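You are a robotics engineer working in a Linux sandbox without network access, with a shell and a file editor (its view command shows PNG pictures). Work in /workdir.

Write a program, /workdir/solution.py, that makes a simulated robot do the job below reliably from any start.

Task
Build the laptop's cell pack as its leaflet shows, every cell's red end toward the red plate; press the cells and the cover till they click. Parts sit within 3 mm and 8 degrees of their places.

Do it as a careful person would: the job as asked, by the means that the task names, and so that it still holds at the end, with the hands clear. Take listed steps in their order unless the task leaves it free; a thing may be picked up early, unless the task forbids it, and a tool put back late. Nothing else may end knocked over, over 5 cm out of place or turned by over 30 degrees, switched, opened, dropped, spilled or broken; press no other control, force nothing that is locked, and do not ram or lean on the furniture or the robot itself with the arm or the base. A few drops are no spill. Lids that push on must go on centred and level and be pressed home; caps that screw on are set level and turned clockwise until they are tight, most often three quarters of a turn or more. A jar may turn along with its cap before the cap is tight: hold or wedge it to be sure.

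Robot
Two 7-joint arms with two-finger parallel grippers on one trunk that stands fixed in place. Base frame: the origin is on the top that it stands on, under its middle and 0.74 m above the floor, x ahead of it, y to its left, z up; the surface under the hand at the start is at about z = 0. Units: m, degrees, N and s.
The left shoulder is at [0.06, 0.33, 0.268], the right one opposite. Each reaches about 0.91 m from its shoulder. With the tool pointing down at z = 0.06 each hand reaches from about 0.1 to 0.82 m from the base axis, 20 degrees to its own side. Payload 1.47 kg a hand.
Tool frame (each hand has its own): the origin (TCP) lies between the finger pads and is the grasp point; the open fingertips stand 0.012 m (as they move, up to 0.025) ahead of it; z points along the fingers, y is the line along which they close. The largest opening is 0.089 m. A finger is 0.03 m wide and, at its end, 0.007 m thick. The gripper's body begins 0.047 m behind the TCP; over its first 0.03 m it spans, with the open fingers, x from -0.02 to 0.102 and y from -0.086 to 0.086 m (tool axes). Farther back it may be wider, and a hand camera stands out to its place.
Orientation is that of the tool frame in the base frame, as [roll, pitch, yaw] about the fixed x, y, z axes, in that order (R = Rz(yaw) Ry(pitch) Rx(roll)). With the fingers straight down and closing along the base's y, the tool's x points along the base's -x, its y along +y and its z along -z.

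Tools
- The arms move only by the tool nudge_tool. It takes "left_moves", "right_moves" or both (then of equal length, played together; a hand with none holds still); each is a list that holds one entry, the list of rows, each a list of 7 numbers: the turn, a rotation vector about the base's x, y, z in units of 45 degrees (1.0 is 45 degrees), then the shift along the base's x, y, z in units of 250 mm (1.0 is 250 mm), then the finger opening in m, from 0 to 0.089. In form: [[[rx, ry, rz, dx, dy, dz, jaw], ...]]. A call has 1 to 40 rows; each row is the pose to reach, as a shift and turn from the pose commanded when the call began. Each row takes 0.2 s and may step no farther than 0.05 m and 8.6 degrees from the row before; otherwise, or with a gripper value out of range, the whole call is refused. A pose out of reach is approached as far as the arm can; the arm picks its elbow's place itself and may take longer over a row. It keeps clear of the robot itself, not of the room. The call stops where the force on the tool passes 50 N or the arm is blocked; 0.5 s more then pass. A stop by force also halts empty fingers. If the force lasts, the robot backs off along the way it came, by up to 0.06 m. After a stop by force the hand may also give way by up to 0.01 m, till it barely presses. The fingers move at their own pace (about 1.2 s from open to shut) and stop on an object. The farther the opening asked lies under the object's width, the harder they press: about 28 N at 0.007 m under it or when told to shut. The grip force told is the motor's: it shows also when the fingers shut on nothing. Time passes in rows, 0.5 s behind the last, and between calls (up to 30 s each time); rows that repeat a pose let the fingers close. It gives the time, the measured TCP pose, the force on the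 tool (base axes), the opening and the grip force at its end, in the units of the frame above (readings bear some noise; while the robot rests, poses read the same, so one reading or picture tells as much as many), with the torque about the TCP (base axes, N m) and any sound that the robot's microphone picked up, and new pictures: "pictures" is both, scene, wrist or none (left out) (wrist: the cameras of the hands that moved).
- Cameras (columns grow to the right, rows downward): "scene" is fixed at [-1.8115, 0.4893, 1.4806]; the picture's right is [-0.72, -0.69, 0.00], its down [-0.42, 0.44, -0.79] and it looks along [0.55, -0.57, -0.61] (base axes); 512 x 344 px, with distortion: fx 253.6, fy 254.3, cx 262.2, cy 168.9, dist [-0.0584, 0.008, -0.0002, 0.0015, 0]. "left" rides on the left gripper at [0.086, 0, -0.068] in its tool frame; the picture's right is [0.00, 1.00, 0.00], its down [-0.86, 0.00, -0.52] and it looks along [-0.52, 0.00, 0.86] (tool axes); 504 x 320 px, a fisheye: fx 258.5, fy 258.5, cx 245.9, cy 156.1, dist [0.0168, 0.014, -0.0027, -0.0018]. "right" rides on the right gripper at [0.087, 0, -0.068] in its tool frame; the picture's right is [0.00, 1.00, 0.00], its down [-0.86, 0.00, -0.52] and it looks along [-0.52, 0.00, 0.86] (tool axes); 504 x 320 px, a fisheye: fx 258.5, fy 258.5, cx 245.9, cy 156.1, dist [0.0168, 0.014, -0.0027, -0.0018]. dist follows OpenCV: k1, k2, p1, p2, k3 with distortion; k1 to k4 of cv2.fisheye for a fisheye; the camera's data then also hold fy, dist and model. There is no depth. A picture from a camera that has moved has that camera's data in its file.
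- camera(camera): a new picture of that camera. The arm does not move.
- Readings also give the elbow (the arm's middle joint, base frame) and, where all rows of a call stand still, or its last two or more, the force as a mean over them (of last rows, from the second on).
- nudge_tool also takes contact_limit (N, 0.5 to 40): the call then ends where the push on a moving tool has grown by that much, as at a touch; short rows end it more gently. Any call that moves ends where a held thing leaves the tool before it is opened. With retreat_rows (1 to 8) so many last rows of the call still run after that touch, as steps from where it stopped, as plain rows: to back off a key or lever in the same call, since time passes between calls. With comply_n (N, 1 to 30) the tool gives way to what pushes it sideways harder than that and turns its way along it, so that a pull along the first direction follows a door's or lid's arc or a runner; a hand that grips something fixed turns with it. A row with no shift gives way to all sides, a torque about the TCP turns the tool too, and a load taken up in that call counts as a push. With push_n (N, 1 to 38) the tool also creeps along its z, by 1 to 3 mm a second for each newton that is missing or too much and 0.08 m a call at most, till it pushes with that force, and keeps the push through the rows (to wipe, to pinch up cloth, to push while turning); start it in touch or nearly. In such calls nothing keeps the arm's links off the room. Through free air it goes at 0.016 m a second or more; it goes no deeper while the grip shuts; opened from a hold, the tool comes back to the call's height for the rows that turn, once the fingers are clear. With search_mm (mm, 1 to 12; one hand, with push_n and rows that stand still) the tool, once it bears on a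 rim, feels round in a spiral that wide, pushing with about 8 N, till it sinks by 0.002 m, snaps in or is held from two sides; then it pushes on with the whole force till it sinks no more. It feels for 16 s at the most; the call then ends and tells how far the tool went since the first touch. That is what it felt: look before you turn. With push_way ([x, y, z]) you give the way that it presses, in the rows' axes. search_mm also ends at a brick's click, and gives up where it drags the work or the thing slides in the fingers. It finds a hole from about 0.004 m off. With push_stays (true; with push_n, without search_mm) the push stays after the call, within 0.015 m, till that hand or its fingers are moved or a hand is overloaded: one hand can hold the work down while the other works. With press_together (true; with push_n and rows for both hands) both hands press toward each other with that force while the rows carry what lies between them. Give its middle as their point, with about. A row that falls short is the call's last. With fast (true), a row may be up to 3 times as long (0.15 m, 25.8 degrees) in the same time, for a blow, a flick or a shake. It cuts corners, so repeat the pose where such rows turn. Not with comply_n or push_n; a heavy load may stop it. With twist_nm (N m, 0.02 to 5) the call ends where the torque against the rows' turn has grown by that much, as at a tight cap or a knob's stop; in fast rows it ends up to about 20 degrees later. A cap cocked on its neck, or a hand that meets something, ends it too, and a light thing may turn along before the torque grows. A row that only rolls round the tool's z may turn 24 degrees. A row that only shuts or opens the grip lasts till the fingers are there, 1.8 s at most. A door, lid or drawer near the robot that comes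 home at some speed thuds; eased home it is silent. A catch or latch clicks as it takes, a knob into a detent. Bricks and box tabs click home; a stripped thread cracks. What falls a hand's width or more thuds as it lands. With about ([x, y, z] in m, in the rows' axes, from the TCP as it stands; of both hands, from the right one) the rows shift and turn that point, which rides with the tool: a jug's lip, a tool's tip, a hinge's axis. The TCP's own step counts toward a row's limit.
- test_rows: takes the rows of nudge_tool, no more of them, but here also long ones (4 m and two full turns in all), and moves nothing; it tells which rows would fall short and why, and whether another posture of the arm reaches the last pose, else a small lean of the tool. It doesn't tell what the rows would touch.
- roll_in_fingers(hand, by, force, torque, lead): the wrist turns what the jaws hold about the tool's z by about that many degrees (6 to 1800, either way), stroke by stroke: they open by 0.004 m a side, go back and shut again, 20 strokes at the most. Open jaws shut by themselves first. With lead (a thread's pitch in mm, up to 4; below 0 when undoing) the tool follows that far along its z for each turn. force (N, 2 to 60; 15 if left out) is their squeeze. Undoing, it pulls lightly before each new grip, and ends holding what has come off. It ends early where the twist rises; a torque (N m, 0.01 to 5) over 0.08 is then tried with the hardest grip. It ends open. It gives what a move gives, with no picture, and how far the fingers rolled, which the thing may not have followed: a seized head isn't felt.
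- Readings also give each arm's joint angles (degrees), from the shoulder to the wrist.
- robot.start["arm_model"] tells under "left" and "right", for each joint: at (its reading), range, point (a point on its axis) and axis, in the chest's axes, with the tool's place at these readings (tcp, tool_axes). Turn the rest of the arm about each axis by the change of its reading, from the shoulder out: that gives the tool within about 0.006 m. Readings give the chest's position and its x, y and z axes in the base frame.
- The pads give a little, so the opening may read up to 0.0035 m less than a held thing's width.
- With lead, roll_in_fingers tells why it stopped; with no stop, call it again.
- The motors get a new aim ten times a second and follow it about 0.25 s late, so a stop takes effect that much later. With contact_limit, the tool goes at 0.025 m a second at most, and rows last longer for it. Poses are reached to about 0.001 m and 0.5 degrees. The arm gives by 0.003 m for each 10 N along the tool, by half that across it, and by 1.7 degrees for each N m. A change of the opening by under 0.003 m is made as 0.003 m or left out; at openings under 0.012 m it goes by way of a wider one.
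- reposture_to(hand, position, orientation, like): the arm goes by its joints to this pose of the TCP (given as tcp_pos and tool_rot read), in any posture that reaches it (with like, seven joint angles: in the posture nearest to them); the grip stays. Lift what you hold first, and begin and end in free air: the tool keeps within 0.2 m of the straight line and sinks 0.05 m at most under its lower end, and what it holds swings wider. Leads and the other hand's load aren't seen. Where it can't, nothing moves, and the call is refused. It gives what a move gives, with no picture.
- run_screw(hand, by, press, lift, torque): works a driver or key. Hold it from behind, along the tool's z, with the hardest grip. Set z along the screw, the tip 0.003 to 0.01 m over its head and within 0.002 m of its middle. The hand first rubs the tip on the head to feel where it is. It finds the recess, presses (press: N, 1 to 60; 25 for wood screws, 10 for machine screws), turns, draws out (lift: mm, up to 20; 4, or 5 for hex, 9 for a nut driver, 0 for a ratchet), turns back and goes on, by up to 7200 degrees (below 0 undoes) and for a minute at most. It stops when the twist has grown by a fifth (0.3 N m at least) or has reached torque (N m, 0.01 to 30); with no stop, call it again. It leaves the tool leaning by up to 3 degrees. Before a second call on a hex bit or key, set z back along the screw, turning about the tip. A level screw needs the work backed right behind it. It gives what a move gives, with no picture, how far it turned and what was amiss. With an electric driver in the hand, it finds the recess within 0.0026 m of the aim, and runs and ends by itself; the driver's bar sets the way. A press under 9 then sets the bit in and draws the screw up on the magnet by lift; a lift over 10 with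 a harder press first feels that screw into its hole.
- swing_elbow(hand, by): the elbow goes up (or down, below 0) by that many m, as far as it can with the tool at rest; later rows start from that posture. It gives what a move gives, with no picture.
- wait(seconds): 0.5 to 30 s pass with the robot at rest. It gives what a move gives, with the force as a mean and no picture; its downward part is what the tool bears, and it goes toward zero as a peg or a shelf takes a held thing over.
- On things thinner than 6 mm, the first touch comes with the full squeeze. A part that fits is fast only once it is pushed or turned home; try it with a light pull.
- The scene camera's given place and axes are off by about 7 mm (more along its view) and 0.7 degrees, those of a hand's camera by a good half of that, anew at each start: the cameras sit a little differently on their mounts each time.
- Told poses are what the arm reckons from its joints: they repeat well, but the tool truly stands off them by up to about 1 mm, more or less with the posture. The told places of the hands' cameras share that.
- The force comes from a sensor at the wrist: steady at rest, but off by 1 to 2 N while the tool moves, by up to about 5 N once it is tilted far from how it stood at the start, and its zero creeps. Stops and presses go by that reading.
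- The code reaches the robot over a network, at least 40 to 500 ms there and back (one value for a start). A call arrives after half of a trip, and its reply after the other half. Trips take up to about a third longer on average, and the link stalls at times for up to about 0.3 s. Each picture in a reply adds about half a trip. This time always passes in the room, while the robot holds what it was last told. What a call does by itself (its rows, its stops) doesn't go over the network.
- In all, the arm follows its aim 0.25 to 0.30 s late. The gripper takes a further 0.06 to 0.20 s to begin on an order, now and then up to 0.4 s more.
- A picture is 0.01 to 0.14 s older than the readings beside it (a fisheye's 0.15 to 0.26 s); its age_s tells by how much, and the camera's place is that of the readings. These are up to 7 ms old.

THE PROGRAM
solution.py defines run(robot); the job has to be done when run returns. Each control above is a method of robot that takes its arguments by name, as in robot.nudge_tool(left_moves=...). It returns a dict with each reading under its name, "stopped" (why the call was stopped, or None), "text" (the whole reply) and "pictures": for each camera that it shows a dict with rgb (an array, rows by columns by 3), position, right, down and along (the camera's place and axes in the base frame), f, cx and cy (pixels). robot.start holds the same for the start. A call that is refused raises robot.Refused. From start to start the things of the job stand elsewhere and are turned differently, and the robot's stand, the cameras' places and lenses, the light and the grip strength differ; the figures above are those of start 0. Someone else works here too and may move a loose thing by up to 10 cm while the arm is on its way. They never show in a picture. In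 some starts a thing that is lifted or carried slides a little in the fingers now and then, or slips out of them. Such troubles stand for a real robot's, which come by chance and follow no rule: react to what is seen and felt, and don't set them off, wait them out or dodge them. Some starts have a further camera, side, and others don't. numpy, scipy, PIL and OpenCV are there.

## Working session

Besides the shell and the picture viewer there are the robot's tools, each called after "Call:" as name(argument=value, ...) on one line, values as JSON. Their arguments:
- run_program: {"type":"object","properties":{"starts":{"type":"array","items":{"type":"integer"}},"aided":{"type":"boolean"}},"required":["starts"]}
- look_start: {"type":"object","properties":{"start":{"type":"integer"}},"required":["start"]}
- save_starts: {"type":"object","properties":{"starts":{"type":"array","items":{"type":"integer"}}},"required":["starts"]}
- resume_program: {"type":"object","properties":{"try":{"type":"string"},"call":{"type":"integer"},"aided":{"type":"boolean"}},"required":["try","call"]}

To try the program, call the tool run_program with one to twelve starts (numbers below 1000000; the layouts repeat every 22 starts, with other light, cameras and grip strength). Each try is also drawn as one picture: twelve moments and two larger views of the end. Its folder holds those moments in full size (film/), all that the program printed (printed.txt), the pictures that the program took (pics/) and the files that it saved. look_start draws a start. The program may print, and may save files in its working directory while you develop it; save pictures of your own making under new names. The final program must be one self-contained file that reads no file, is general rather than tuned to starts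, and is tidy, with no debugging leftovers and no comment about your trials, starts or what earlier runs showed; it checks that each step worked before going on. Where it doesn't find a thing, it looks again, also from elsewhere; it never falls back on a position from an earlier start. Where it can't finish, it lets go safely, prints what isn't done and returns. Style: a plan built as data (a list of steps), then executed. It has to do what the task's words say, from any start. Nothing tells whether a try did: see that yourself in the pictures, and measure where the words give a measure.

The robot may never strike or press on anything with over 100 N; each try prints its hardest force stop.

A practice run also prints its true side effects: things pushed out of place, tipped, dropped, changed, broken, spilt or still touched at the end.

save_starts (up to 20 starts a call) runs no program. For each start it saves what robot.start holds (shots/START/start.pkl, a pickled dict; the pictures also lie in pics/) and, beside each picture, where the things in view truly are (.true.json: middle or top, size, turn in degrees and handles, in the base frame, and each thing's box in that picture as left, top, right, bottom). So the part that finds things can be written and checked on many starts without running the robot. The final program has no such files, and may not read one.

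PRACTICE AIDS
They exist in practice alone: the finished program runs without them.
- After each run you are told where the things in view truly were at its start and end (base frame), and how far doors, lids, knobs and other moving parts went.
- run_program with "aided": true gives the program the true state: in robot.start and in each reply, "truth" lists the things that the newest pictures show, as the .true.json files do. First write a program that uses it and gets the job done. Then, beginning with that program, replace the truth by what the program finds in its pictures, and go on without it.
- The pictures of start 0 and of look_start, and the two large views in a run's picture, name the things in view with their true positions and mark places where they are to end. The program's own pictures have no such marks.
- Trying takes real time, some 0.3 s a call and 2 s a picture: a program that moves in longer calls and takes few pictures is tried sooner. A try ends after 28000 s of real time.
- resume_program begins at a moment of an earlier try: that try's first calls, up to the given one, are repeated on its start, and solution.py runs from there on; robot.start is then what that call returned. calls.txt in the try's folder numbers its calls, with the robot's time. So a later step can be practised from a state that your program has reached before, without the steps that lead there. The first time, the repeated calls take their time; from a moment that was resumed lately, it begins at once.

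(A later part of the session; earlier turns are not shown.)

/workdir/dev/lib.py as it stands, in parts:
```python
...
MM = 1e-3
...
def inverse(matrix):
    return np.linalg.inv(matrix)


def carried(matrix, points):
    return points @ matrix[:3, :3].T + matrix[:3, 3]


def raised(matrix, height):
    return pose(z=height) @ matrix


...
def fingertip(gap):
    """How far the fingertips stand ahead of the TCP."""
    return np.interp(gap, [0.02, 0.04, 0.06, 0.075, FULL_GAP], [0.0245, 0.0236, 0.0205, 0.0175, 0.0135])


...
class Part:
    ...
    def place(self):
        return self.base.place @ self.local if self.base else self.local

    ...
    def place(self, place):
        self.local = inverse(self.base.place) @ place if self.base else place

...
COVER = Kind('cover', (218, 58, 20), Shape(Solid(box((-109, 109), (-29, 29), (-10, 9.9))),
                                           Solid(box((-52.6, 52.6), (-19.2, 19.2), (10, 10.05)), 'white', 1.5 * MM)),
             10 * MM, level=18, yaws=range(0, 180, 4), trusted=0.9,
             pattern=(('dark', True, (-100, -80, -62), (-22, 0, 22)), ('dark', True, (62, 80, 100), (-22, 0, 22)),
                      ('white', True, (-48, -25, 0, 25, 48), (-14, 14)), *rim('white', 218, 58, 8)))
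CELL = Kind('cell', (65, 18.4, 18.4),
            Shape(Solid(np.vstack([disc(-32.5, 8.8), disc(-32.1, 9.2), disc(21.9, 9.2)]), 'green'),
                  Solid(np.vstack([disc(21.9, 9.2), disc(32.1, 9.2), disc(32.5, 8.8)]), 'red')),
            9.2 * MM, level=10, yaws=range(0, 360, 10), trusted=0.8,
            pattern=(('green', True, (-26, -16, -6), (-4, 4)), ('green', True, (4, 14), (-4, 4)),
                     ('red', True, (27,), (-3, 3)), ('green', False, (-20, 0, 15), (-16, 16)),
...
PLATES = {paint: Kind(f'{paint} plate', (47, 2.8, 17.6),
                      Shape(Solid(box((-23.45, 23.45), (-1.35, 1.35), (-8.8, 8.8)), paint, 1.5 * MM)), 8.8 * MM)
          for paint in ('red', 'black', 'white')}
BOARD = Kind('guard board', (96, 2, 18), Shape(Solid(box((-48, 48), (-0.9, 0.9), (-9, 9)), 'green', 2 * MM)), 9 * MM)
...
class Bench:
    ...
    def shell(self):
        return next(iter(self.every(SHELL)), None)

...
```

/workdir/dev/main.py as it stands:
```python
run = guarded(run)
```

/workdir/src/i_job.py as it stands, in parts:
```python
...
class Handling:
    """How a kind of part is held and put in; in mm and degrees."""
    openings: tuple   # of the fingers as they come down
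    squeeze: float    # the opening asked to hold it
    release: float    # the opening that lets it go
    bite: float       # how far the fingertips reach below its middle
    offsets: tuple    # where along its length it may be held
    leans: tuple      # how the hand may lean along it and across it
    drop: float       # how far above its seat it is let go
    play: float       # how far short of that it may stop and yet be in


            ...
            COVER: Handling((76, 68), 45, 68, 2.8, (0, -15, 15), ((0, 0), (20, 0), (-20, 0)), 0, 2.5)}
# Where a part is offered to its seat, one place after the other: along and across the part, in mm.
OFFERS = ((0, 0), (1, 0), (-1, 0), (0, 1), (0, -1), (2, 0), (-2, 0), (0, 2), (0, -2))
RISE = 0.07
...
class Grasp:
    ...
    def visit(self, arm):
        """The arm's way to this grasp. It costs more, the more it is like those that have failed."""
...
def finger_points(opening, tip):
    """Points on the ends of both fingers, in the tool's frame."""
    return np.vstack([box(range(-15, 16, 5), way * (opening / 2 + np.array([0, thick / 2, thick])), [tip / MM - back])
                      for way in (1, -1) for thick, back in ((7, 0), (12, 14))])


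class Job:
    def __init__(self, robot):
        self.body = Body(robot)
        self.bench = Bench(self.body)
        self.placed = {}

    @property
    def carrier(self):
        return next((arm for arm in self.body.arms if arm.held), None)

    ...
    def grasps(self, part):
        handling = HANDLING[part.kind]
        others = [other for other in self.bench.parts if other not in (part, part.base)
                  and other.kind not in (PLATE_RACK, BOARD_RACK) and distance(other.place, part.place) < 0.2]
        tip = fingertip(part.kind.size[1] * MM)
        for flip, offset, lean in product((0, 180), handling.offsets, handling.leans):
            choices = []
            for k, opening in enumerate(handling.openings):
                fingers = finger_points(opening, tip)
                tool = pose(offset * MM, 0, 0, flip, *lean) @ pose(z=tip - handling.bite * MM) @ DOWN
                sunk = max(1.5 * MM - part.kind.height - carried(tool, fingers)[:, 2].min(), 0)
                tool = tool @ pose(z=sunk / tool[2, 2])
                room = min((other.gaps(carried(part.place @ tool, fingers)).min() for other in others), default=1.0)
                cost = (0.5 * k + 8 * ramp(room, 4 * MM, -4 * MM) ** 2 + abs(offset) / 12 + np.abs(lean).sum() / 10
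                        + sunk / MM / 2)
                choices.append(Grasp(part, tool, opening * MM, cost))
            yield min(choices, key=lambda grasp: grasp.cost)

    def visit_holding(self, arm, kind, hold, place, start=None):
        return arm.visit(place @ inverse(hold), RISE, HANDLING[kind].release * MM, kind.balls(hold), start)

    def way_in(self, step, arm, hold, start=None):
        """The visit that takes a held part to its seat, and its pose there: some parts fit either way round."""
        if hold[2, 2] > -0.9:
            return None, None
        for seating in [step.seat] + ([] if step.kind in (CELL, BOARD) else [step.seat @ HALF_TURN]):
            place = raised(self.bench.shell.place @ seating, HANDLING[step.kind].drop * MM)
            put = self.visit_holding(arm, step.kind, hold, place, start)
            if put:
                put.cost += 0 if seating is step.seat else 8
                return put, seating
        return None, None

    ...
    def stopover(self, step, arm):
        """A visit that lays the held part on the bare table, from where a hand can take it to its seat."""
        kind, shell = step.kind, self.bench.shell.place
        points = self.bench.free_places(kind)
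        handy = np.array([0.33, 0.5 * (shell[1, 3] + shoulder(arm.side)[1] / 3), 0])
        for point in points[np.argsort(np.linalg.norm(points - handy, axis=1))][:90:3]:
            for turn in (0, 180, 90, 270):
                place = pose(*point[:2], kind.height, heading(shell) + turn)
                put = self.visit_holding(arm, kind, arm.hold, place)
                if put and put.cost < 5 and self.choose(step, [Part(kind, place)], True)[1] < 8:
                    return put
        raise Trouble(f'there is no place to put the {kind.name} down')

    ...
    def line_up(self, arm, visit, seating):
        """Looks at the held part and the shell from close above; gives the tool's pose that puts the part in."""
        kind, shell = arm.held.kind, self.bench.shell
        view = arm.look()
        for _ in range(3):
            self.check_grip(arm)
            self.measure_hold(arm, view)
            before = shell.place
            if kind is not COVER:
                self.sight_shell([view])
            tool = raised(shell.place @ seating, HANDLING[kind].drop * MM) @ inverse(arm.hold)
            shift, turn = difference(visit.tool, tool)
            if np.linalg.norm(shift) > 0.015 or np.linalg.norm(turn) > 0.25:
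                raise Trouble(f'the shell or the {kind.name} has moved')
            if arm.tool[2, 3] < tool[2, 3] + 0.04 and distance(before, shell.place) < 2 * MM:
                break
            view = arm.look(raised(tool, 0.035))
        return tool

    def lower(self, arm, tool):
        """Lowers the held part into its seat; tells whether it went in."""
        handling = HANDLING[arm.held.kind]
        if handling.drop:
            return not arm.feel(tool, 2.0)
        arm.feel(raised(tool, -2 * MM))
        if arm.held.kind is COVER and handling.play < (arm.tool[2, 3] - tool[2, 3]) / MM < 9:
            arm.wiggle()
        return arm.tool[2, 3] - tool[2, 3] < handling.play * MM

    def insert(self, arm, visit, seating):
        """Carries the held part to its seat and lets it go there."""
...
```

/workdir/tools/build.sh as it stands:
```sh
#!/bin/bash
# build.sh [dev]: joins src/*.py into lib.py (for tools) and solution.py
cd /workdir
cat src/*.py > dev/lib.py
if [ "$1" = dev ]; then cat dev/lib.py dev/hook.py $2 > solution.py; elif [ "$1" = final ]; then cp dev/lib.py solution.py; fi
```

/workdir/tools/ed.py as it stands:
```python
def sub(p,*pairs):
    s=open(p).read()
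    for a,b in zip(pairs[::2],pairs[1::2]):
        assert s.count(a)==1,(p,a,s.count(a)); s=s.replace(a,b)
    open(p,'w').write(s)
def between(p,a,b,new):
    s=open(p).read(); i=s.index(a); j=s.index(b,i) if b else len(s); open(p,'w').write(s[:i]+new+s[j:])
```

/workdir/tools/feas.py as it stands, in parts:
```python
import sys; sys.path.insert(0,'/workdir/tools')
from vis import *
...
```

```bash
cd /workdir && cat > /tmp/e3.py <<'EOF'
import sys; sys.path.insert(0,'/workdir/tools')
from ed import *
j='src/i_job.py'
between(j,'    offsets: tuple','# Where a part is offered','''    deepest: float    # how far a corner of theirs may reach below its middle
    offsets: tuple    # where along its length it may be held
    leans: tuple      # how the hand may lean along it and across it
    floor: float      # how far above the table the fingers stay as it is put in; it falls the rest of the way
    play: float       # how far short of that it may stop and yet be in


LEANS = ((0, 0), (20, 0), (-20, 0))
CELL_LEANS = tuple(product((0, 20, -20, 40, -40), (0, 20, -20)))
HANDLING = {**{kind: Handling((18,), 0, 13, -2.7, 0.3, (0,), LEANS, 12.3, 5) for kind in PLATES.values()},
            BOARD: Handling((20,), 0, 13, -3.5, 0.3, (0,), LEANS, 12.3, 5),
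            CELL: Handling((36, 27), 8, 23, 4, 7.5, (0, -10, 10, -20, 20), CELL_LEANS, 21.6, 0),
            COVER: Handling((76, 68), 45, 68, 2.8, 8, (0, -15, 15), LEANS, 2, 2.5)}
''')
sub(j,'sunk = max(1.5 * MM - part.kind.height - carried(tool, fingers)[:, 2].min(), 0)','sunk = max(-handling.deepest * MM - carried(tool, fingers)[:, 2].min(), 0)',
'''class Job:
''','''def release_pose(kind, hold, place):
    """The tool's pose as it lets a part go into a seat at this place."""
    tool, handling = place @ inverse(hold), HANDLING[kind]
    fingers = finger_points(handling.release, fingertip(kind.size[1] * MM))
    return raised(tool, max(handling.floor * MM - carried(tool, fingers)[:, 2].min(), 0))


class Job:
''',
'''    def visit_holding(self, arm, kind, hold, place, start=None):
        return arm.visit(place @ inverse(hold), RISE,''','''    def visit_holding(self, arm, kind, hold, tool, start=None):
        return arm.visit(tool, RISE,''',
'''            place = raised(self.bench.shell.place @ seating, HANDLING[step.kind].drop * MM)
            put = self.visit_holding(arm, step.kind, hold, place, start)
''','''            tool = release_pose(step.kind, hold, self.bench.shell.place @ seating)
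            put = self.visit_holding(arm, step.kind, hold, tool, start)
''',
'put = self.visit_holding(arm, kind, arm.hold, place)','put = self.visit_holding(arm, kind, arm.hold, place @ inverse(arm.hold))',
'tool = raised(shell.place @ seating, HANDLING[kind].drop * MM) @ inverse(arm.hold)','tool = release_pose(kind, arm.hold, shell.place @ seating)',
'''        if handling.drop:
            return not''','''        if not handling.play:
            return not''')
EOF
python3 /tmp/e3.py && tools/build.sh dev dev/main.py && time python3 tools/feas.py 2 6 13 2>&1 | cut -c1-200
```

```text
2 (213.0 350.0 0.0|-98.0)  l5.7 l4.2 l6.0<-20,0> l5.0 r2.8 r2.2 r3.7 l4.4 r4.8 l7.4 l5.7 r5.6 11s
6 (197.0 356.0 0.0|-100.0)  l6.7<-20,0> l4.3<20,0> l7.1<-20,0> - r3.4 r4.0 r4.7 l4.7 r9.8<20,0> l10.3 l6.4<-20,0> l9.5<20,0> 18s
13 (220.0 342.0 0.0|-76.0)  l4.4 l4.9<20,0> l5.1 l5.7<-20,0> r2.8 r1.6 r4.1 l5.3 r3.2 l8.5 l9.5 r5.0<20,0> 13s
real	0m42.835s
user	0m41.911s
sys	0m0.995s
```

```bash
cd /workdir && cat > tools/rep.sh <<'EOF'
#!/bin/bash
# rep.sh batch: troubles and doubtful checks of each run
for d in $(ls -d /workdir/runs/${1}_*); do
  echo "$(basename $d): $(tail -1 $d/printed.txt | cut -c1-80) | $(grep -o '#[0-9]* t[0-9]*' $d/log.txt | tail -1) $(tail -1 $d/log.txt | cut -c1-40) refused $(grep -c REFUSED $d/log.txt) wiggles $(grep -c 'n24 ' $d/log.txt)"
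  awk '/== STEP/{s=$3" "$4} /!! /{print "    " NR, s, substr($0,3,130)} /seated/{ if (s !~ /black/ && $0 !~ / (0\.[6-9][0-9]|1\.00)\/[0-9]+ ERR/) print "    " NR, s, substr($0,3,130)} / lay_down/{print "    " NR, s, "lay_down"} /calibrated.*False/{print "    " NR, substr($0,3,50)}' $d/log.txt | sed 's/TROUBLE in //' | head -${2:-12}
done
EOF
chmod +x tools/rep.sh
```

```text
(no output)
```

Call:
run_program(starts=[0,2,4,5,6,7,10,13], aided=true)

```text
start 0: the program ran to its end; ended at 609 s after 333 calls; force stops 0; side effects: none; picture: runs/026_start0/film.png
truly, at the start (base frame, m): lower battery shell middle [0.269, 0.011, 0.006], turned -93.0 degrees; black contact plate middle [0.363, 0.212, 0.014], turned -90.0 degrees; white contact plate middle [0.363, 0.292, 0.014], turned -90.0 degrees; white contact plate middle [0.363, 0.172, 0.014], turned -90.0 degrees; red contact plate middle [0.363, 0.252, 0.014], turned -90.0 degrees; green guard board middle [0.327, -0.215, 0.014], turned -58.0 degrees; green lithium cell middle [0.536, 0.34, 0.009], turned -125.0 degrees; green lithium cell middle [0.151, 0.108, 0.009], turned 179.0 degrees; green lithium cell middle [0.453, 0.134, 0.009], turned -39.0 degrees; green lithium cell middle [0.091, -0.215, 0.009], turned -35.0 degrees; green lithium cell middle [0.119, -0.254, 0.009], turned 2.0 degrees; green lithium cell middle [0.466, -0.062, 0.009], turned -98.0 degrees; battery cover middle [0.359, 0.026, 0.01], turned -87.0 degrees; battery leaflet middle [0.633, 0.036, 0.133], turned -87.0 degrees; pink board rack middle [0.327, -0.215, 0.006], turned -58.0 degrees; pink plate rack middle [0.363, 0.232, 0.006], turned -90.0 degrees
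truly, at the end (base frame, m): lower battery shell middle [0.27, 0.011, 0.006], turned -94.0 degrees; battery cover middle [0.27, 0.011, 0.015], turned -94.0 degrees; pink plate rack middle [0.363, 0.232, 0.006], turned -90.0 degrees; enter keycap middle [0.369, -0.463, 0.006], turned -84.0 degrees; letter c keycap middle [0.322, -0.406, 0.006], turned -96.0 degrees; letter y keycap middle [0.326, -0.352, 0.006], turned 80.0 degrees; letter d keycap middle [0.271, -0.406, 0.006], turned -70.0 degrees; letter m keycap middle [0.274, -0.352, 0.006], turned -105.0 degrees; pink cell rest middle [0.258, 0.25, 0.004], turned -90.0 degrees; seven keycap middle [0.22, -0.406, 0.006], turned -170.0 degrees; letter r keycap middle [0.222, -0.352, 0.006], turned -78.0 degrees; space bar middle [0.367, -0.576, 0.006], turned -92.0 degrees; key chart middle [0.598, -0.6, 0.133], turned -90.0 degrees; blue desk keyboard middle [0.272, -0.6, 0.013], turned -90.0 degrees; pink board rack middle [0.327, -0.215, 0.006], turned -58.0 degrees; battery leaflet middle [0.633, 0.036, 0.133], turned -87.0 degrees
cell 5: the cell is not where it was
done

start 2: the program ran to its end; ended at 1172 s after 762 calls; force stops 0; side effects: pack cover is still touched; picture: runs/026_start2/film.png
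truly, at the start (base frame, m): lower battery shell middle [0.213, 0.35, 0.006], turned -98.0 degrees; black contact plate middle [0.358, 0.498, 0.014], turned -87.0 degrees; white contact plate middle [0.354, 0.578, 0.014], turned -87.0 degrees; white contact plate middle [0.36, 0.458, 0.014], turned -87.0 degrees; red contact plate middle [0.356, 0.538, 0.014], turned -87.0 degrees; green guard board middle [0.354, 0.102, 0.014], turned -98.0 degrees; green lithium cell middle [0.17, 0.54, 0.009], turned -18.0 degrees; green lithium cell middle [0.457, 0.525, 0.009], turned -18.0 degrees; green lithium cell middle [0.481, 0.331, 0.009], turned -65.0 degrees; green lithium cell middle [0.337, 0.224, 0.009], turned 17.0 degrees; green lithium cell middle [0.143, 0.151, 0.009], turned -124.0 degrees; green lithium cell middle [0.226, 0.229, 0.009], turned -5.0 degrees; battery cover middle [0.466, 0.07, 0.01], turned -94.0 degrees; pink plate rack middle [0.357, 0.518, 0.006], turned -87.0 degrees; pink cell rest middle [0.258, 0.55, 0.004], turned -90.0 degrees; pink board rack middle [0.354, 0.102, 0.006], turned -98.0 degrees
truly, at the end (base frame, m): lower battery shell middle [0.213, 0.353, 0.006], turned -98.0 degrees; black contact plate middle [0.227, 0.455, 0.011], turned -98.0 degrees; white contact plate middle [0.216, 0.387, 0.011], turned -98.0 degrees; white contact plate middle [0.207, 0.319, 0.011], turned -98.0 degrees; red contact plate middle [0.199, 0.251, 0.011], turned -98.0 degrees; green guard board middle [0.236, 0.35, 0.012], turned -98.0 degrees; green lithium cell middle [0.2, 0.355, 0.012], turned -99.0 degrees; green lithium cell middle [0.232, 0.42, 0.012], turned -98.0 degrees; green lithium cell middle [0.21, 0.423, 0.012], turned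 -98.0 degrees; green lithium cell middle [0.222, 0.352, 0.012], turned -98.0 degrees; green lithium cell middle [0.212, 0.284, 0.012], turned -98.0 degrees; green lithium cell middle [0.19, 0.287, 0.012], turned -98.0 degrees; battery cover middle [0.21, 0.352, 0.051], turned -98.0 degrees; pink cell rest middle [0.258, 0.55, 0.004], turned -90.0 degrees; pink plate rack middle [0.357, 0.518, 0.006], turned -87.0 degrees; pink cell rest middle [0.263, 0.109, 0.004], turned -90.0 degrees
cover: the cover does not go in
cover: the cover does not go in
cover: the cover does not go in
cover: the cover does not go in
cover: the cover does not go in
cover: the cover does not go in
cover: the cover does not go in
cover: the cover does not go in
not done: cover

start 4: the program ran to its end; ended at 772 s after 407 calls; force stops 0; side effects: none; picture: runs/026_start4/film.png
truly, at the start (base frame, m): lower battery shell middle [0.257, 0.334, 0.006], turned -81.0 degrees; black contact plate middle [0.356, 0.544, 0.014], turned -96.0 degrees; white contact plate middle [0.364, 0.624, 0.014], turned -96.0 degrees; white contact plate middle [0.352, 0.505, 0.014], turned -96.0 degrees; red contact plate middle [0.36, 0.584, 0.014], turned -96.0 degrees; green guard board middle [0.401, 0.124, 0.014], turned -117.0 degrees; green lithium cell middle [0.521, 0.517, 0.009], turned -151.0 degrees; green lithium cell middle [0.163, 0.457, 0.009], turned 62.0 degrees; green lithium cell middle [0.444, 0.378, 0.009], turned 71.0 degrees; green lithium cell middle [0.106, 0.013, 0.009], turned 119.0 degrees; green lithium cell middle [0.166, 0.23, 0.009], turned 117.0 degrees; green lithium cell middle [0.156, 0.136, 0.009], turned -167.0 degrees; battery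 cover middle [0.366, 0.332, 0.01], turned -96.0 degrees; pink board rack middle [0.401, 0.124, 0.006], turned -117.0 degrees; letter y keycap middle [0.326, -0.052, 0.006], turned 80.0 degrees; battery leaflet middle [0.624, 0.249, 0.133], turned -101.0 degrees
truly, at the end (base frame, m): lower battery shell middle [0.256, 0.341, 0.006], turned -81.0 degrees; black contact plate middle [0.238, 0.443, 0.011], turned -81.0 degrees; white contact plate middle [0.248, 0.375, 0.011], turned -80.0 degrees; white contact plate middle [0.259, 0.307, 0.011], turned -80.0 degrees; red contact plate middle [0.271, 0.239, 0.011], turned -81.0 degrees; green lithium cell middle [0.254, 0.411, 0.012], turned -81.0 degrees; green lithium cell middle [0.243, 0.339, 0.012], turned -81.0 degrees; green lithium cell middle [0.265, 0.343, 0.012], turned -80.0 degrees; green lithium cell middle [0.232, 0.407, 0.012], turned -80.0 degrees; green lithium cell middle [0.254, 0.271, 0.012], turned -81.0 degrees; green lithium cell middle [0.276, 0.275, 0.012], turned -81.0 degrees; battery cover middle [0.256, 0.341, 0.015], turned -81.0 degrees
cell 6: the cell is not where it was
done

start 5: the program ran to its end; ended at 681 s after 408 calls; force stops 0; side effects: none; picture: runs/026_start5/film.png
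truly, at the start (base frame, m): lower battery shell middle [0.303, -0.094, 0.006], turned -97.0 degrees; black contact plate middle [0.407, 0.144, 0.014], turned -81.0 degrees; white contact plate middle [0.393, 0.223, 0.014], turned -81.0 degrees; white contact plate middle [0.413, 0.104, 0.014], turned -81.0 degrees; red contact plate middle [0.4, 0.183, 0.014], turned -81.0 degrees; green guard board middle [0.362, -0.296, 0.014], turned -95.0 degrees; green lithium cell middle [0.055, 0.165, 0.009], turned 57.0 degrees; green lithium cell middle [0.162, 0.201, 0.009], turned -51.0 degrees; green lithium cell middle [0.362, 0.071, 0.009], turned -116.0 degrees; green lithium cell middle [0.19, -0.022, 0.009], turned -178.0 degrees; green lithium cell middle [0.466, -0.306, 0.009], turned 137.0 degrees; green lithium cell middle [0.21, -0.367, 0.012], turned 157.0 degrees; battery cover middle [0.438, -0.083, 0.01], turned -112.0 degrees; pink plate rack middle [0.403, 0.164, 0.006], turned -81.0 degrees; pink cell rest middle [0.258, 0.15, 0.004], turned -90.0 degrees; pink board rack middle [0.362, -0.296, 0.006], turned -95.0 degrees
truly, at the end (base frame, m): lower battery shell middle [0.303, -0.094, 0.006], turned -97.0 degrees; battery cover middle [0.303, -0.094, 0.015], turned -97.0 degrees; pink cell rest middle [0.258, 0.15, 0.004], turned -90.0 degrees; pink plate rack middle [0.404, 0.164, 0.006], turned -80.0 degrees
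cell 2: the cell has moved
cell 3: the right arm does not get to its posture
cell 3: the right arm does not get to its posture
cell 3: the right hand did not get to its pose: stopped in row 4 (right hand): the held thing left the tool; the commanded pose is now the measured one
done

start 6: the program ran to its end; ended at 590 s after 399 calls; force stops 0; side effects: pack link a is still touched; picture: runs/026_start6/film.png
truly, at the start (base frame, m): lower battery shell middle [0.197, 0.356, 0.006], turned -100.0 degrees; black contact plate middle [0.367, 0.559, 0.014], turned -112.0 degrees; white contact plate middle [0.397, 0.633, 0.014], turned -112.0 degrees; red contact plate middle [0.382, 0.596, 0.014], turned -112.0 degrees; green guard board middle [0.38, 0.072, 0.014], turned -89.0 degrees; green lithium cell middle [0.219, 0.705, 0.009], turned -104.0 degrees; green lithium cell middle [0.446, 0.415, 0.009], turned -168.0 degrees; green lithium cell middle [0.139, 0.526, 0.014], turned -26.0 degrees; green lithium cell middle [0.41, 0.172, 0.009], turned -11.0 degrees; green lithium cell middle [0.169, 0.158, 0.009], turned -116.0 degrees; green lithium cell middle [0.162, 0.003, 0.009], turned -56.0 degrees; battery cover middle [0.331, 0.33, 0.01], turned -74.0 degrees; pink cell rest middle [0.161, 0.571, 0.004], turned -116.0 degrees; pink board rack middle [0.38, 0.072, 0.006], turned -89.0 degrees; letter y keycap middle [0.326, -0.052, 0.006], turned 80.0 degrees; enter keycap middle [0.369, -0.163, 0.006], turned -84.0 degrees
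truly, at the end (base frame, m): lower battery shell middle [0.188, 0.32, 0.006], turned -102.0 degrees; black contact plate middle [0.208, 0.422, 0.011], turned -101.0 degrees; white contact plate middle [0.178, 0.286, 0.048], turned -102.0 degrees; white contact plate middle [0.181, 0.286, 0.011], turned -102.0 degrees; red contact plate middle [0.166, 0.219, 0.011], turned -101.0 degrees; green guard board middle [0.38, 0.072, 0.014], turned -89.0 degrees; green lithium cell middle [0.219, 0.705, 0.009], turned -104.0 degrees; green lithium cell middle [0.139, 0.526, 0.014], turned -26.0 degrees; green lithium cell middle [0.41, 0.172, 0.009], turned -11.0 degrees; green lithium cell middle [0.169, 0.158, 0.009], turned -116.0 degrees; green lithium cell middle [0.162, 0.003, 0.009], turned -56.0 degrees; battery cover middle [0.331, 0.33, 0.01], turned -74.0 degrees; pink cell rest middle [0.258, 0.11, 0.004], turned -90.0 degrees; pink board rack middle [0.38, 0.072, 0.006], turned -89.0 degrees; pink cell rest middle [0.161, 0.571, 0.004], turned -116.0 degrees; letter r keycap middle [0.222, -0.052, 0.006], turned -78.0 degrees
first white plate: no hand gets above the seat
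first white plate: the white plate does not go in
first white plate: the white plate does not go in
first white plate: the white plate does not go in
first white plate: the white plate does not go in
first white plate: the white plate does not go in
first white plate: the white plate does not go in
first white plate: the white plate does not go in
not done: first white plate

start 7: the program ran to its end; ended at 698 s after 376 calls; force stops 0; side effects: none; picture: runs/026_start7/film.png
truly, at the start (base frame, m): lower battery shell middle [0.292, -0.088, 0.006], turned -62.0 degrees; black contact plate middle [0.353, 0.15, 0.014], turned -87.0 degrees; white contact plate middle [0.348, 0.23, 0.014], turned -87.0 degrees; white contact plate middle [0.355, 0.11, 0.014], turned -87.0 degrees; red contact plate middle [0.35, 0.19, 0.014], turned -87.0 degrees; green guard board middle [0.42, -0.252, 0.014], turned -102.0 degrees; green lithium cell middle [0.149, 0.232, 0.009], turned -88.0 degrees; green lithium cell middle [0.438, 0.219, 0.009], turned 99.0 degrees; green lithium cell middle [0.091, -0.045, 0.009], turned -140.0 degrees; green lithium cell middle [0.163, -0.135, 0.009], turned -64.0 degrees; green lithium cell middle [0.411, -0.378, 0.009], turned -29.0 degrees; green lithium cell middle [0.148, -0.244, 0.009], turned 94.0 degrees; battery cover middle [0.437, -0.041, 0.01], turned 89.0 degrees; pink board rack middle [0.42, -0.252, 0.006], turned -102.0 degrees; battery leaflet middle [0.618, -0.088, 0.133], turned -97.0 degrees; pink plate rack middle [0.351, 0.17, 0.006], turned -87.0 degrees
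truly, at the end (base frame, m): lower battery shell middle [0.294, -0.092, 0.006], turned -62.0 degrees; battery cover middle [0.294, -0.092, 0.015], turned -62.0 degrees; pink plate rack middle [0.351, 0.17, 0.006], turned -87.0 degrees; pink cell rest middle [0.258, 0.15, 0.004], turned -90.0 degrees
cell 6: the left arm does not get to its posture
done

start 10: the program ran to its end; ended at 653 s after 360 calls; force stops 0; side effects: none; picture: runs/026_start10/film.png
truly, at the start (base frame, m): lower battery shell middle [0.442, -0.153, 0.006], turned 92.0 degrees; black contact plate middle [0.416, 0.045, 0.014], turned -100.0 degrees; white contact plate middle [0.43, 0.124, 0.014], turned -100.0 degrees; white contact plate middle [0.41, 0.005, 0.014], turned -100.0 degrees; red contact plate middle [0.423, 0.084, 0.014], turned -100.0 degrees; green guard board middle [0.348, -0.371, 0.014], turned -86.0 degrees; green lithium cell middle [0.341, 0.227, 0.009], turned -166.0 degrees; green lithium cell middle [0.136, -0.118, 0.009], turned -10.0 degrees; green lithium cell middle [0.232, 0.032, 0.014], turned 16.0 degrees; green lithium cell middle [0.262, -0.182, 0.009], turned -70.0 degrees; green lithium cell middle [0.449, -0.338, 0.009], turned 141.0 degrees; green lithium cell middle [0.167, -0.474, 0.013], turned -153.0 degrees; battery cover middle [0.354, -0.183, 0.01], turned -87.0 degrees; pink plate rack middle [0.42, 0.065, 0.006], turned -100.0 degrees; pink board rack middle [0.348, -0.371, 0.006], turned -86.0 degrees; pink cell rest middle [0.254, 0.059, 0.004], turned -91.0 degrees
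truly, at the end (base frame, m): lower battery shell middle [0.447, -0.153, 0.006], turned 92.0 degrees; black contact plate middle [0.452, -0.256, 0.011], turned 93.0 degrees; white contact plate middle [0.45, -0.187, 0.011], turned 92.0 degrees; white contact plate middle [0.448, -0.118, 0.011], turned 92.0 degrees; red contact plate middle [0.445, -0.049, 0.011], turned 92.0 degrees; green guard board middle [0.423, -0.153, 0.012], turned 92.0 degrees; green lithium cell middle [0.457, -0.083, 0.012], turned 92.0 degrees; green lithium cell middle [0.437, -0.153, 0.012], turned 92.0 degrees; green lithium cell middle [0.44, -0.222, 0.012], turned 92.0 degrees; green lithium cell middle [0.435, -0.084, 0.012], turned 92.0 degrees; battery cover middle [0.447, -0.153, 0.015], turned 92.0 degrees; pink board rack middle [0.348, -0.371, 0.006], turned -86.0 degrees; letter y keycap middle [0.326, -0.552, 0.006], turned 80.0 degrees; letter m keycap middle [0.274, -0.552, 0.006], turned -105.0 degrees; pink cell rest middle [0.194, -0.407, 0.004], turned -69.0 degrees; letter c keycap middle [0.322, -0.606, 0.006], turned -96.0 degrees
done

start 13: the program ran to its end; ended at 849 s after 396 calls; force stops 0; side effects: none; picture: runs/026_start13/film.png
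truly, at the start (base frame, m): lower battery shell middle [0.22, 0.342, 0.006], turned -76.0 degrees; black contact plate middle [0.351, 0.524, 0.014], turned -91.0 degrees; white contact plate middle [0.353, 0.604, 0.014], turned -91.0 degrees; white contact plate middle [0.35, 0.484, 0.014], turned -91.0 degrees; red contact plate middle [0.352, 0.564, 0.014], turned -91.0 degrees; green guard board middle [0.403, 0.091, 0.014], turned -118.0 degrees; green lithium cell middle [0.082, 0.596, 0.009], turned -22.0 degrees; green lithium cell middle [0.165, 0.502, 0.009], turned 143.0 degrees; green lithium cell middle [0.464, 0.508, 0.009], turned -131.0 degrees; green lithium cell middle [0.098, 0.187, 0.009], turned 0.0 degrees; green lithium cell middle [0.146, 0.094, 0.009], turned 106.0 degrees; green lithium cell middle [0.447, 0.223, 0.009], turned 142.0 degrees; battery cover middle [0.349, 0.283, 0.01], turned -88.0 degrees; pink board rack middle [0.403, 0.091, 0.006], turned -118.0 degrees; battery leaflet middle [0.624, 0.227, 0.133], turned -87.0 degrees; letter y keycap middle [0.326, -0.052, 0.006], turned 80.0 degrees
truly, at the end (base frame, m): lower battery shell middle [0.22, 0.349, 0.006], turned -76.0 degrees; black contact plate middle [0.194, 0.449, 0.011], turned -76.0 degrees; white contact plate middle [0.227, 0.315, 0.011], turned -75.0 degrees; white contact plate middle [0.21, 0.382, 0.011], turned -76.0 degrees; red contact plate middle [0.244, 0.247, 0.011], turned -76.0 degrees; green guard board middle [0.244, 0.354, 0.012], turned -76.0 degrees; green lithium cell middle [0.213, 0.418, 0.012], turned -76.0 degrees; green lithium cell middle [0.191, 0.412, 0.012], turned -76.0 degrees; green lithium cell middle [0.208, 0.346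, 0.012], turned -76.0 degrees; green lithium cell middle [0.225, 0.279, 0.012], turned -76.0 degrees; green lithium cell middle [0.247, 0.284, 0.012], turned -76.0 degrees; green lithium cell middle [0.23, 0.351, 0.012], turned -76.0 degrees; battery cover middle [0.22, 0.349, 0.015], turned -76.0 degrees
done
```

```bash
cd /workdir; tools/rep.sh $(ls runs | tail -1 | cut -c1-3)
```

```text
026_start0: done | #333 t609 cpu 46 refused 0 wiggles 0
    387 cell 5  take : the cell is not where it was
026_start10: done | #360 t653 cpu 39 refused 1 wiggles 0
026_start13: done | #396 t849 cpu 51 refused 5 wiggles 0
    375 cell 4  travel : the left arm does not get to its posture
026_start2: not done: cover | #762 t1172 cpu 53 refused 4 wiggles 66
    322 cell 2  seated [0.5 -0.3 3.0|p-2.8 y-0.2] 0.18/62 ERR[-3.1 1.3 -8.4|0.3] tilt16
    595 cover cpu  insert : the cover does not go in
    657 cover cpu  insert : the cover does not go in
    718 cover cpu  insert : the cover does not go in
    779 cover cpu  insert : the cover does not go in
    840 cover cpu  insert : the cover does not go in
    901 cover cpu  insert : the cover does not go in
    962 cover cpu  insert : the cover does not go in
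    1024 cover cpu  insert : the cover does not go in
026_start4: done | #407 t772 cpu 51 refused 0 wiggles 1
    458 cell 5  seated [0.0 0.0 0.0|p-0.0 y-0.0] 0.00/0 ERR[-2.7 -1.5 -0.4|0.3] tilt1
    490 cell 6  take : the cell is not where it was
    495 cell 6  travel : the left arm does not get to its posture
026_start5: done | #408 t681 cpu 49 refused 16 wiggles 0
    273 cell 2  take : the cell has moved
    324 cell 3  move : the right hand did not get to its pose: None
    327 cell 3  move : the right hand did not get to its pose: None
    330 cell 3  move : the right hand did not get to its pose: None
    331 cell 3  travel : the right arm does not get to its posture
    334 cell 3  travel : the left arm finds no free way
    342 cell 3  move : the right hand did not get to its pose: None
    346 cell 3  move : the right hand did not get to its pose: None
    350 cell 3  move : the right hand did not get to its pose: None
    351 cell 3  travel : the right arm does not get to its posture
    364 cell 3  STOP 235 stopped in row 4 (right hand): the held thing left the tool; the commanded pose is now the measured one
    365 cell 3  move : the right hand did not get to its pose: stopped in row 4 (right hand): the held thing left the tool; the comman
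026_start6: not done: first white plate | #399 t590 cpu 37 refused 0 wiggles 0
    160 first white  check_seated : no hand gets above the seat
    160 first white  check_seated : no hand gets above the seat
    238 first white  insert : the white plate does not go in
    301 first white  insert : the white plate does not go in
    364 first white  insert : the white plate does not go in
    427 first white  insert : the white plate does not go in
    490 first white  insert : the white plate does not go in
    553 first white  insert : the white plate does not go in
    616 first white  insert : the white plate does not go in
026_start7: done | #376 t698 cpu 44 refused 0 wiggles 0
    50  calibrated right shell False [-0. -0.  0.] [0. 0.
    62  calibrated right shell False [-0. -0.  0.] [0. 0.
    486 cell 6  travel : the left arm does not get to its posture
```

```bash
cd /workdir && sed -n '318,392p' runs/026_start5/log.txt | cut -c1-170 | grep -v "d\[0. 0. 0.\] r0.0 n1 ->"; echo; sed -n '300,340p' runs/026_start2/log.txt | cut -c1-170
```

```text
#205 reposture_to REFUSED it found no way there; nothing moved [ 98.  24. -21. 110.  11.  49. 123.]
  #206 t369 rep r J[103  17 -30 114   5  50 105] off 1 -> [210.9 171.1 138.9] g0.0 F[ 0.5  0.6 -0.6]  
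#207 reposture_to REFUSED it found no way there; nothing moved [ 98.  24. -21. 110.  11.  49. 123.]
  #208 t370 rep r J[101  20 -26 112   8  49 114] off 0 -> [187.7 187.5 120.1] g0.0 F[ 0.5  0.2 -0.3]  
#209 reposture_to REFUSED it found no way there; nothing moved [ 98.  24. -21. 110.  11.  49. 123.]
  #210 t371 nud r d[-25.52  14.88 -20.38] r8.5 n2 -> [183.3 190.3 117.2] g0.0 F[ 0.8  0.4 -0.5]  
!! TROUBLE in move : the right hand did not get to its pose: None
#211 reposture_to REFUSED it found no way there; nothing moved [ 98.  24. -21. 110.  11.  49. 123.]
  #212 t372 nud r d[-20.88  11.57 -16.8 ] r6.7 n2 -> [183.1 190.3 117.1] g0.0 F[ 0.6  0.3 -0.7]  
!! TROUBLE in move : the right hand did not get to its pose: None
#213 reposture_to REFUSED it found no way there; nothing moved [ 98.  24. -21. 110.  11.  49. 123.]
  #214 t374 nud r d[-20.68  11.57 -16.7 ] r6.7 n2 -> [183.1 190.3 117.1] g0.0 F[ 0.7  0.3 -0.6]  
!! TROUBLE in move : the right hand did not get to its pose: None
!! TROUBLE in travel : the right arm does not get to its posture
== STEP cell 3 cpu 30
 take cell (52.5 169.3 7.3|57.2) right grasp (0.0 0.0 20.5|180.0) lean -0 0 open 36 cost 0.0 1.0 ['0.4']
!! TROUBLE in travel : the left arm finds no free way
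  #215 t379 rep r J[ 77  15   0 116  -2  56 -32] off 1 -> [177.  134.2 116.8] g0.0 F[ 0.4  0.7 -0.5]  
#216 reposture_to REFUSED it found no way there; nothing moved [  59.   19.   33.  119.  -14.   46. -137.]
#217 reposture_to REFUSED it found no way there; nothing moved [ 68.  17.  16. 118.  -8.  51. -84.]
#218 reposture_to REFUSED it found no way there; nothing moved [ 72.  16.   8. 117.  -5.  54. -58.]
  #219 t382 nud r d[-27.8    9.67 -10.35] r31.8 n4 -> [149.4 143.9 106. ] g0.0 F[ 0.3  0.2 -0.2]  
#220 reposture_to REFUSED it found no way there; nothing moved [ 68.  17.  16. 118.  -8.  51. -84.]
  #221 t383 nud r d[-30.09   9.3   -6.81] r32.0 n4 -> [149.7 143.8 106.5] g0.0 F[ 0.1  0.4 -0.5]  
!! TROUBLE in move : the right hand did not get to its pose: None
#222 reposture_to REFUSED it found no way there; nothing moved [  59.   19.   33.  119.  -14.   46. -137.]
#223 reposture_to REFUSED it found no way there; nothing moved [ 63.  18.  24. 118. -10.  50. -97.]
  #224 t384 nud r d[-45.67  13.56  -6.62] r47.8 n6 -> [149.7 143.8 106.5] g0.0 F[-0.1  0.4 -0.4]  
!! TROUBLE in move : the right hand did not get to its pose: None
#225 reposture_to REFUSED it found no way there; nothing moved [  59.   19.   33.  119.  -14.   46. -137.]
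#226 reposture_to REFUSED it found no way there; nothing moved [ 63.  18.  24. 118. -10.  50. -97.]
  #227 t386 nud r d[-45.67  13.56  -6.62] r47.8 n6 -> [149.7 143.8 106.5] g0.0 F[ 0.1  0.3 -0.4]  
!! TROUBLE in move : the right hand did not get to its pose: None
!! TROUBLE in travel : the right arm does not get to its posture
== STEP cell 3 cpu 32
 take cell (465.3 -304.8 9.2|136.6) right grasp (0.0 0.0 20.5|-0.0) lean -0 0 open 36 cost 0.0 1.1 ['0.5']
  #228 t390 rep r J[  17    0  -13  140    0   40 -133] off 5 -> [ 465.4 -304.8   99.5] g0.0 F[-0.1  0.6 -0.3]  
  #230 t393 nud r d[0. 0. 0.] r0.0 n1 PIC59 -> [ 465.4 -304.7   99.4] g35.9 F[ 0.1  0.3 -0.1]  
   track cell True (466.7 -305.1 9.2|136.5) p-0.0 ERR[0.1 -1.1 0.2|-0.5] tilt0 0.99/94 0.99/94
  #231 t395 nud r d[  1.41  -0.35 -38.  ] r0.0 n4 PIC60 -> [ 466.2 -304.8   61.5] g35.9 F[ 0.   0.1 -0.3]  
   track cell True (466.8 -305.1 9.2|136.5) p-0.0 ERR[0.0 -1.2 0.2|-0.5] tilt0 0.99/186 0.98/186
  #232 t396 nud r d[  0.14   0.   -12.  ] r0.0 n1 -> [ 466.4 -305.6   49.6] g35.9 F[-0.1  0.3 -0.2]  
  #233 t398 nud r d[  0.   0. -20.] r0.0 n7 lim4 -> [ 467.  -305.2   29.5] g35.9 F[ 0.2  0.7 -0.2]  
  #235 t401 nud r d[ 0.  0. 15.] r0.0 n4 -> [ 466.8 -305.1   44.4] g8.1 F[ 0.5  0.2 -0.4]  STOP stopped in row 4 (right hand): the held thing left the tool; the commanded
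!! STOP 235 stopped in row 4 (right hand): the held thing left the tool; the commanded pose is now the measured one
!! TROUBLE in move : the right hand did not get to its pose: stopped in row 4 (right hand): the held thing left the tool; the commanded pose is now the measured one
  #238 t405 nud r d[ 0.   0.  55.6] r0.0 n2 -> [ 466.2 -305.3  100.2] g22.7 F[ 0.   0.3 -0.5]  
  #239 t406 nud r d[0. 0. 0.] r0.0 n1 PIC61 -> [ 466.3 -305.1   99.8] g22.7 F[-0.3  0.4 -0.4]  
 recover
 search
  #240 t407 rep r J[  20  -13  -16  128   -4   64 -130] off 1 -> [ 467.2 -304.9  240.6] g22.7 F[ 0.   0.1 -0.4]  
  #241 t408 nud r d[0. 0. 0.] r0.0 n1 PIC62 -> [ 466.8 -304.8  240. ] g22.7 F[ 0.1  0.4 -0.4]  
   register cell ['(303.2 -162.1 11.6|-96.9)', '(161.7 202.6 9.2|-50.8)', '(311.5 -93.6 11.6|-96.9)', '(205.3 -366.1 7.5|161.6)', '(52.5 169.3 7.3|57.2)', '(469.2 -305.2 
== STEP cell 3 cpu 33
 take cell (469.2 -305.2 3.6|136.3) right grasp (0.0 0.0 20.5|-0.0) lean -0 0 open 36 cost 0.0 1.4 ['0.5']
  #242 t410 rep r J[  20    0  -15  143   -6   35 -127] off 4 -> [ 467.9 -303.8   93.7] g22.7 F[ 0.2  0.5 -0.3]  
  #244 t413 nud r d[0. 0. 0.] r0.0 n1 PIC63 -> [ 468. -304.   94.] g35.9 F[ 0.3  0.4 -0.4]  
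   track cell True (467.5 -303.5 9.2|136.2) p-0.0 ERR[-0.0 -0.7 0.2|-0.8] tilt13 0.99/94 0.99/94
  #245 t414 nud r d[ -0.5    0.59 -32.33] r4.5 n4 PIC64 -> [ 467.5 -303.4   61.4] g35.9 F[ 0.2  0.2 -0.1]  
   track cell True (467.6 -303.7 9.2|136.2) p-0.0 ERR[-0.2 -0.7 0.2|-0.8] tilt13 0.99/186 0.99/186
  #246 t415 nud r d[  0.09  -0.14 -12.  ] r0.0 n1 -> [ 467.5 -304.1   50.2] g35.9 F[ 0.2  0.2 -0.2]  
  #247 t418 nud r d[  0.   0. -20.] r0.0 n7 lim4 -> [ 467.1 -303.3   30.2] g35.9 F[ 0.   0.2 -0.7]  
  #249 t421 nud r d[ 0.  0. 15.] r0.0 n4 -> [ 467.3 -303.4   44.4] g18.4 F[ 0.1  0.4 -1.2]  
  #250 t422 nud r d[ 0.  0. 55.] r0.0 n2 -> [ 467.3 -303.5  100. ] g18.4 F[-0.2  0.7 -1.1]  
 insert
  #251 t428 rep r J[ 34  -3  15 141   2  42 145] off 6 -> [319.6 -24.4 115.8] g18.4 F[-0.1  0.5 -0.5]  
  #252 t429 nud r d[0. 0. 0.] r0.0 n1 PIC65 -> [319.8 -24.5 115.8] g18.4 F[-0.1  0.4 -0.7]  
   hold cell [-0.3 -0.5 -0.2|p0.2 y-0.3] 0.96/54 book ERR[-0.4 -0.2 -0.1|0.4] tilt11
   track shell True (301.2 -91.8 0.0|-97.0) p-0.0 ERR[-1.2 0.1 0.0|0.0] tilt0 0.76/368

   track cell True (337.7 223.6 9.2|16.7) p-0.0 ERR[0.6 -0.6 0.2|-0.3] tilt0 0.94/94 0.94/94
  #203 t352 nud r d[  0.28   0.28 -35.21] r3.2 n4 PIC56 -> [337.9 223.1  61.3] g36.0 F[ 0.3 -0.1 -0.5]  
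   track cell True (337.8 223.7 9.2|16.7) p-0.0 ERR[0.7 -0.5 0.2|-0.3] tilt0 0.94/186 0.94/186
  #204 t353 nud r d[  0.09   0.11 -12.  ] r0.0 n1 -> [338.3 224.1  50. ] g36.0 F[ 0.1  0.4 -0.1]  
  #205 t355 nud r d[  0.   0. -20.] r0.0 n7 lim4 -> [338.1 223.8  29.7] g36.0 F[-0.1 -0.1 -0.1]  
  #206 t357 nud r d[0. 0. 0.] r0.0 n1 -> [338.1 223.8  29.3] g18.3 F[ 0.5  0.2 -0.2]  
  #207 t358 nud r d[ 0.  0. 15.] r0.0 n4 -> [337.7 223.7  44.7] g18.3 F[ 0.4  0.3 -0.8]  
  #208 t359 nud r d[ 0.  0. 55.] r0.0 n2 -> [337.8 223.   99.2] g18.3 F[ 0.3  0.7 -0.9]  
 insert
  #209 t363 rep r J[75 56  3 50 -2 73 -4] off 1 -> [223.  350.4 116.2] g18.3 F[ 0.   0.1 -0.3]  
  #210 t364 nud r d[0. 0. 0.] r0.0 n1 PIC57 -> [223.1 350.1 116. ] g18.3 F[ 0.5  0.4 -0.6]  
   hold cell [-0.4 -0.0 0.1|p0.4 y-0.3] 0.98/49 book ERR[-0.9 1.1 -0.0|0.1] tilt0
   track shell True (214.0 351.9 0.0|-98.7) p-0.0 ERR[-0.1 1.0 0.0|-0.7] tilt0 0.83/343
  #211 t365 nud r d[  0.06  -0.31 -34.95] r0.4 n4 PIC58 -> [222.9 350.2  81.2] g18.3 F[ 0.2  0.2 -0.7]  
   hold cell [-1.8 0.3 2.2|p3.1 y-0.6] 0.78/49 0.09/48 0.69/51 0.08/48 0.11/57 0.85/48 book ERR[-2.8 0.8 2.2|0.1] tilt0
   track shell True (213.7 352.3 0.0|-98.7) p-0.0 ERR[-0.4 0.6 0.0|-0.7] tilt0 0.86/325
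  #212 t367 nud r d[ -0.46  -0.44 -31.03] r3.1 n5 -> [222.3 349.3  49.6] g18.3 F[ 0.3  0.  -0.6]  
  #213 t369 nud r d[ 0.   0.  -3.2] r0.0 n3 lim2 -> [222.2 349.4  47.3] g18.3 F[ 0.6 -0.1 -0.1]  
  #214 t370 nud r d[0. 0. 0.] r0.0 n1 -> [222.3 349.4  47.1] g22.8 F[ 0.2  0.  -0.1]  
  #215 t371 nud r d[ 0.  0. 15.] r0.0 n3 -> [222.2 349.5  62. ] g22.8 F[ 0.5  0.4 -0.6]  
  #216 t372 nud r d[ 0.21  1.36 13.35] r3.4 n3 PIC59 -> [222.7 350.9  74.9] g22.8 F[ 0.5  0.2 -0.6]  
   track shell True (213.7 352.2 0.0|-98.7) p-0.0 ERR[-0.3 0.7 0.0|-0.7] tilt0 0.77/447
   seated [0.5 -0.3 3.0|p-2.8 y-0.2] 0.18/62 ERR[-3.1 1.3 -8.4|0.3] tilt16
 press
  #217 t374 nud r d[0. 0. 0.] r0.0 n1 -> [222.6 350.7  75.7] g0.0 F[ 0.6 -0.1 -0.3]  
  #218 t375 nud r d[  0.08  -0.14 -18.  ] r0.1 n3 -> [222.9 350.6  58.1] g0.0 F[ 0.3 -0.2  2.3]  
  #219 t376 nud r d[  0.    0.  -16.1] r0.0 n9 lim3 -> [223.6 351.4  58.2] g0.0 F[0.6 0.1 0.4]  STOP stopped in row 4 (right hand): the force on the tool changed by as mu
  #220 t378 nud r d[ 0.   0.  -1.8] r0.0 n3 -> [222.7 350.9  58. ] g0.0 F[0.8 0.3 2.8]  
  #221 t379 nud r d[ 0.   0.  -1.8] r0.0 n3 -> [222.8 351.5  57.8] g0.0 F[ 0.4 -0.5  5.1]  
  #222 t380 nud r d[ 0.   0.  -1.8] r0.0 n3 -> [222.7 351.6  57.8] g0.0 F[ 0.6 -0.6  6.4]  
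  #223 t381 nud r d[ 0.   0.  -1.8] r0.0 n3 -> [222.8 351.6  57.8] g0.0 F[-0.1 -1.   8.6]  
  #224 t383 nud r d[ 0.   0.  -1.8] r0.0 n3 -> [222.6 352.3  57.7] g0.0 F[-0.7 -2.7 11.1]  
  #225 t384 nud r d[ 0.   0.  -1.8] r0.0 n3 -> [222.5 352.8  57.5] g0.0 F[-0.7 -2.7 12.2]  
  #226 t385 nud r d[ 0.   0.  -1.8] r0.0 n3 -> [222.6 350.9  45.8] g0.0 F[0.8 0.5 1.1] snap 
  #227 t386 nud r d[-0.86 -0.56  9.7 ] r0.3 n2 -> [221.6 350.3  55.2] g0.0 F[ 0.6  0.2 -0.3]  
  #228 t387 nud r d[ 0.44  0.   50.  ] r0.1 n2 -> [222.4 350.2 104.9] g0.0 F[ 0.9  0.1 -0.3]  
== STEP cell 3 cpu 33
 take cell (460.0 524.4 7.7|-16.2) left grasp (0.0 0.0 20.5|180.0) lean -0 0 open 36 cost 0.0 1.1 ['3.6']
  #229 t392 rep r J[59 17 -5 72 -7 91 -3] off 3 -> [411.4  98.9 378.9] g0.0 F[ 0.1  0.1 -0.4]  
  #230 t394 rep r J[ 47 -23 -21  92  -8 110  -4] off 1 -> [ 368.8 -248.   499.9] g0.0 F[ 0.6  0.1 -0.1]  
  #231 t397 rep l J[  3 -13 -29 125 -10  71   0] off 3 -> [403.4 534.4 249.2] g12.7 F[ 0.3  0.4 -0.1]  
```

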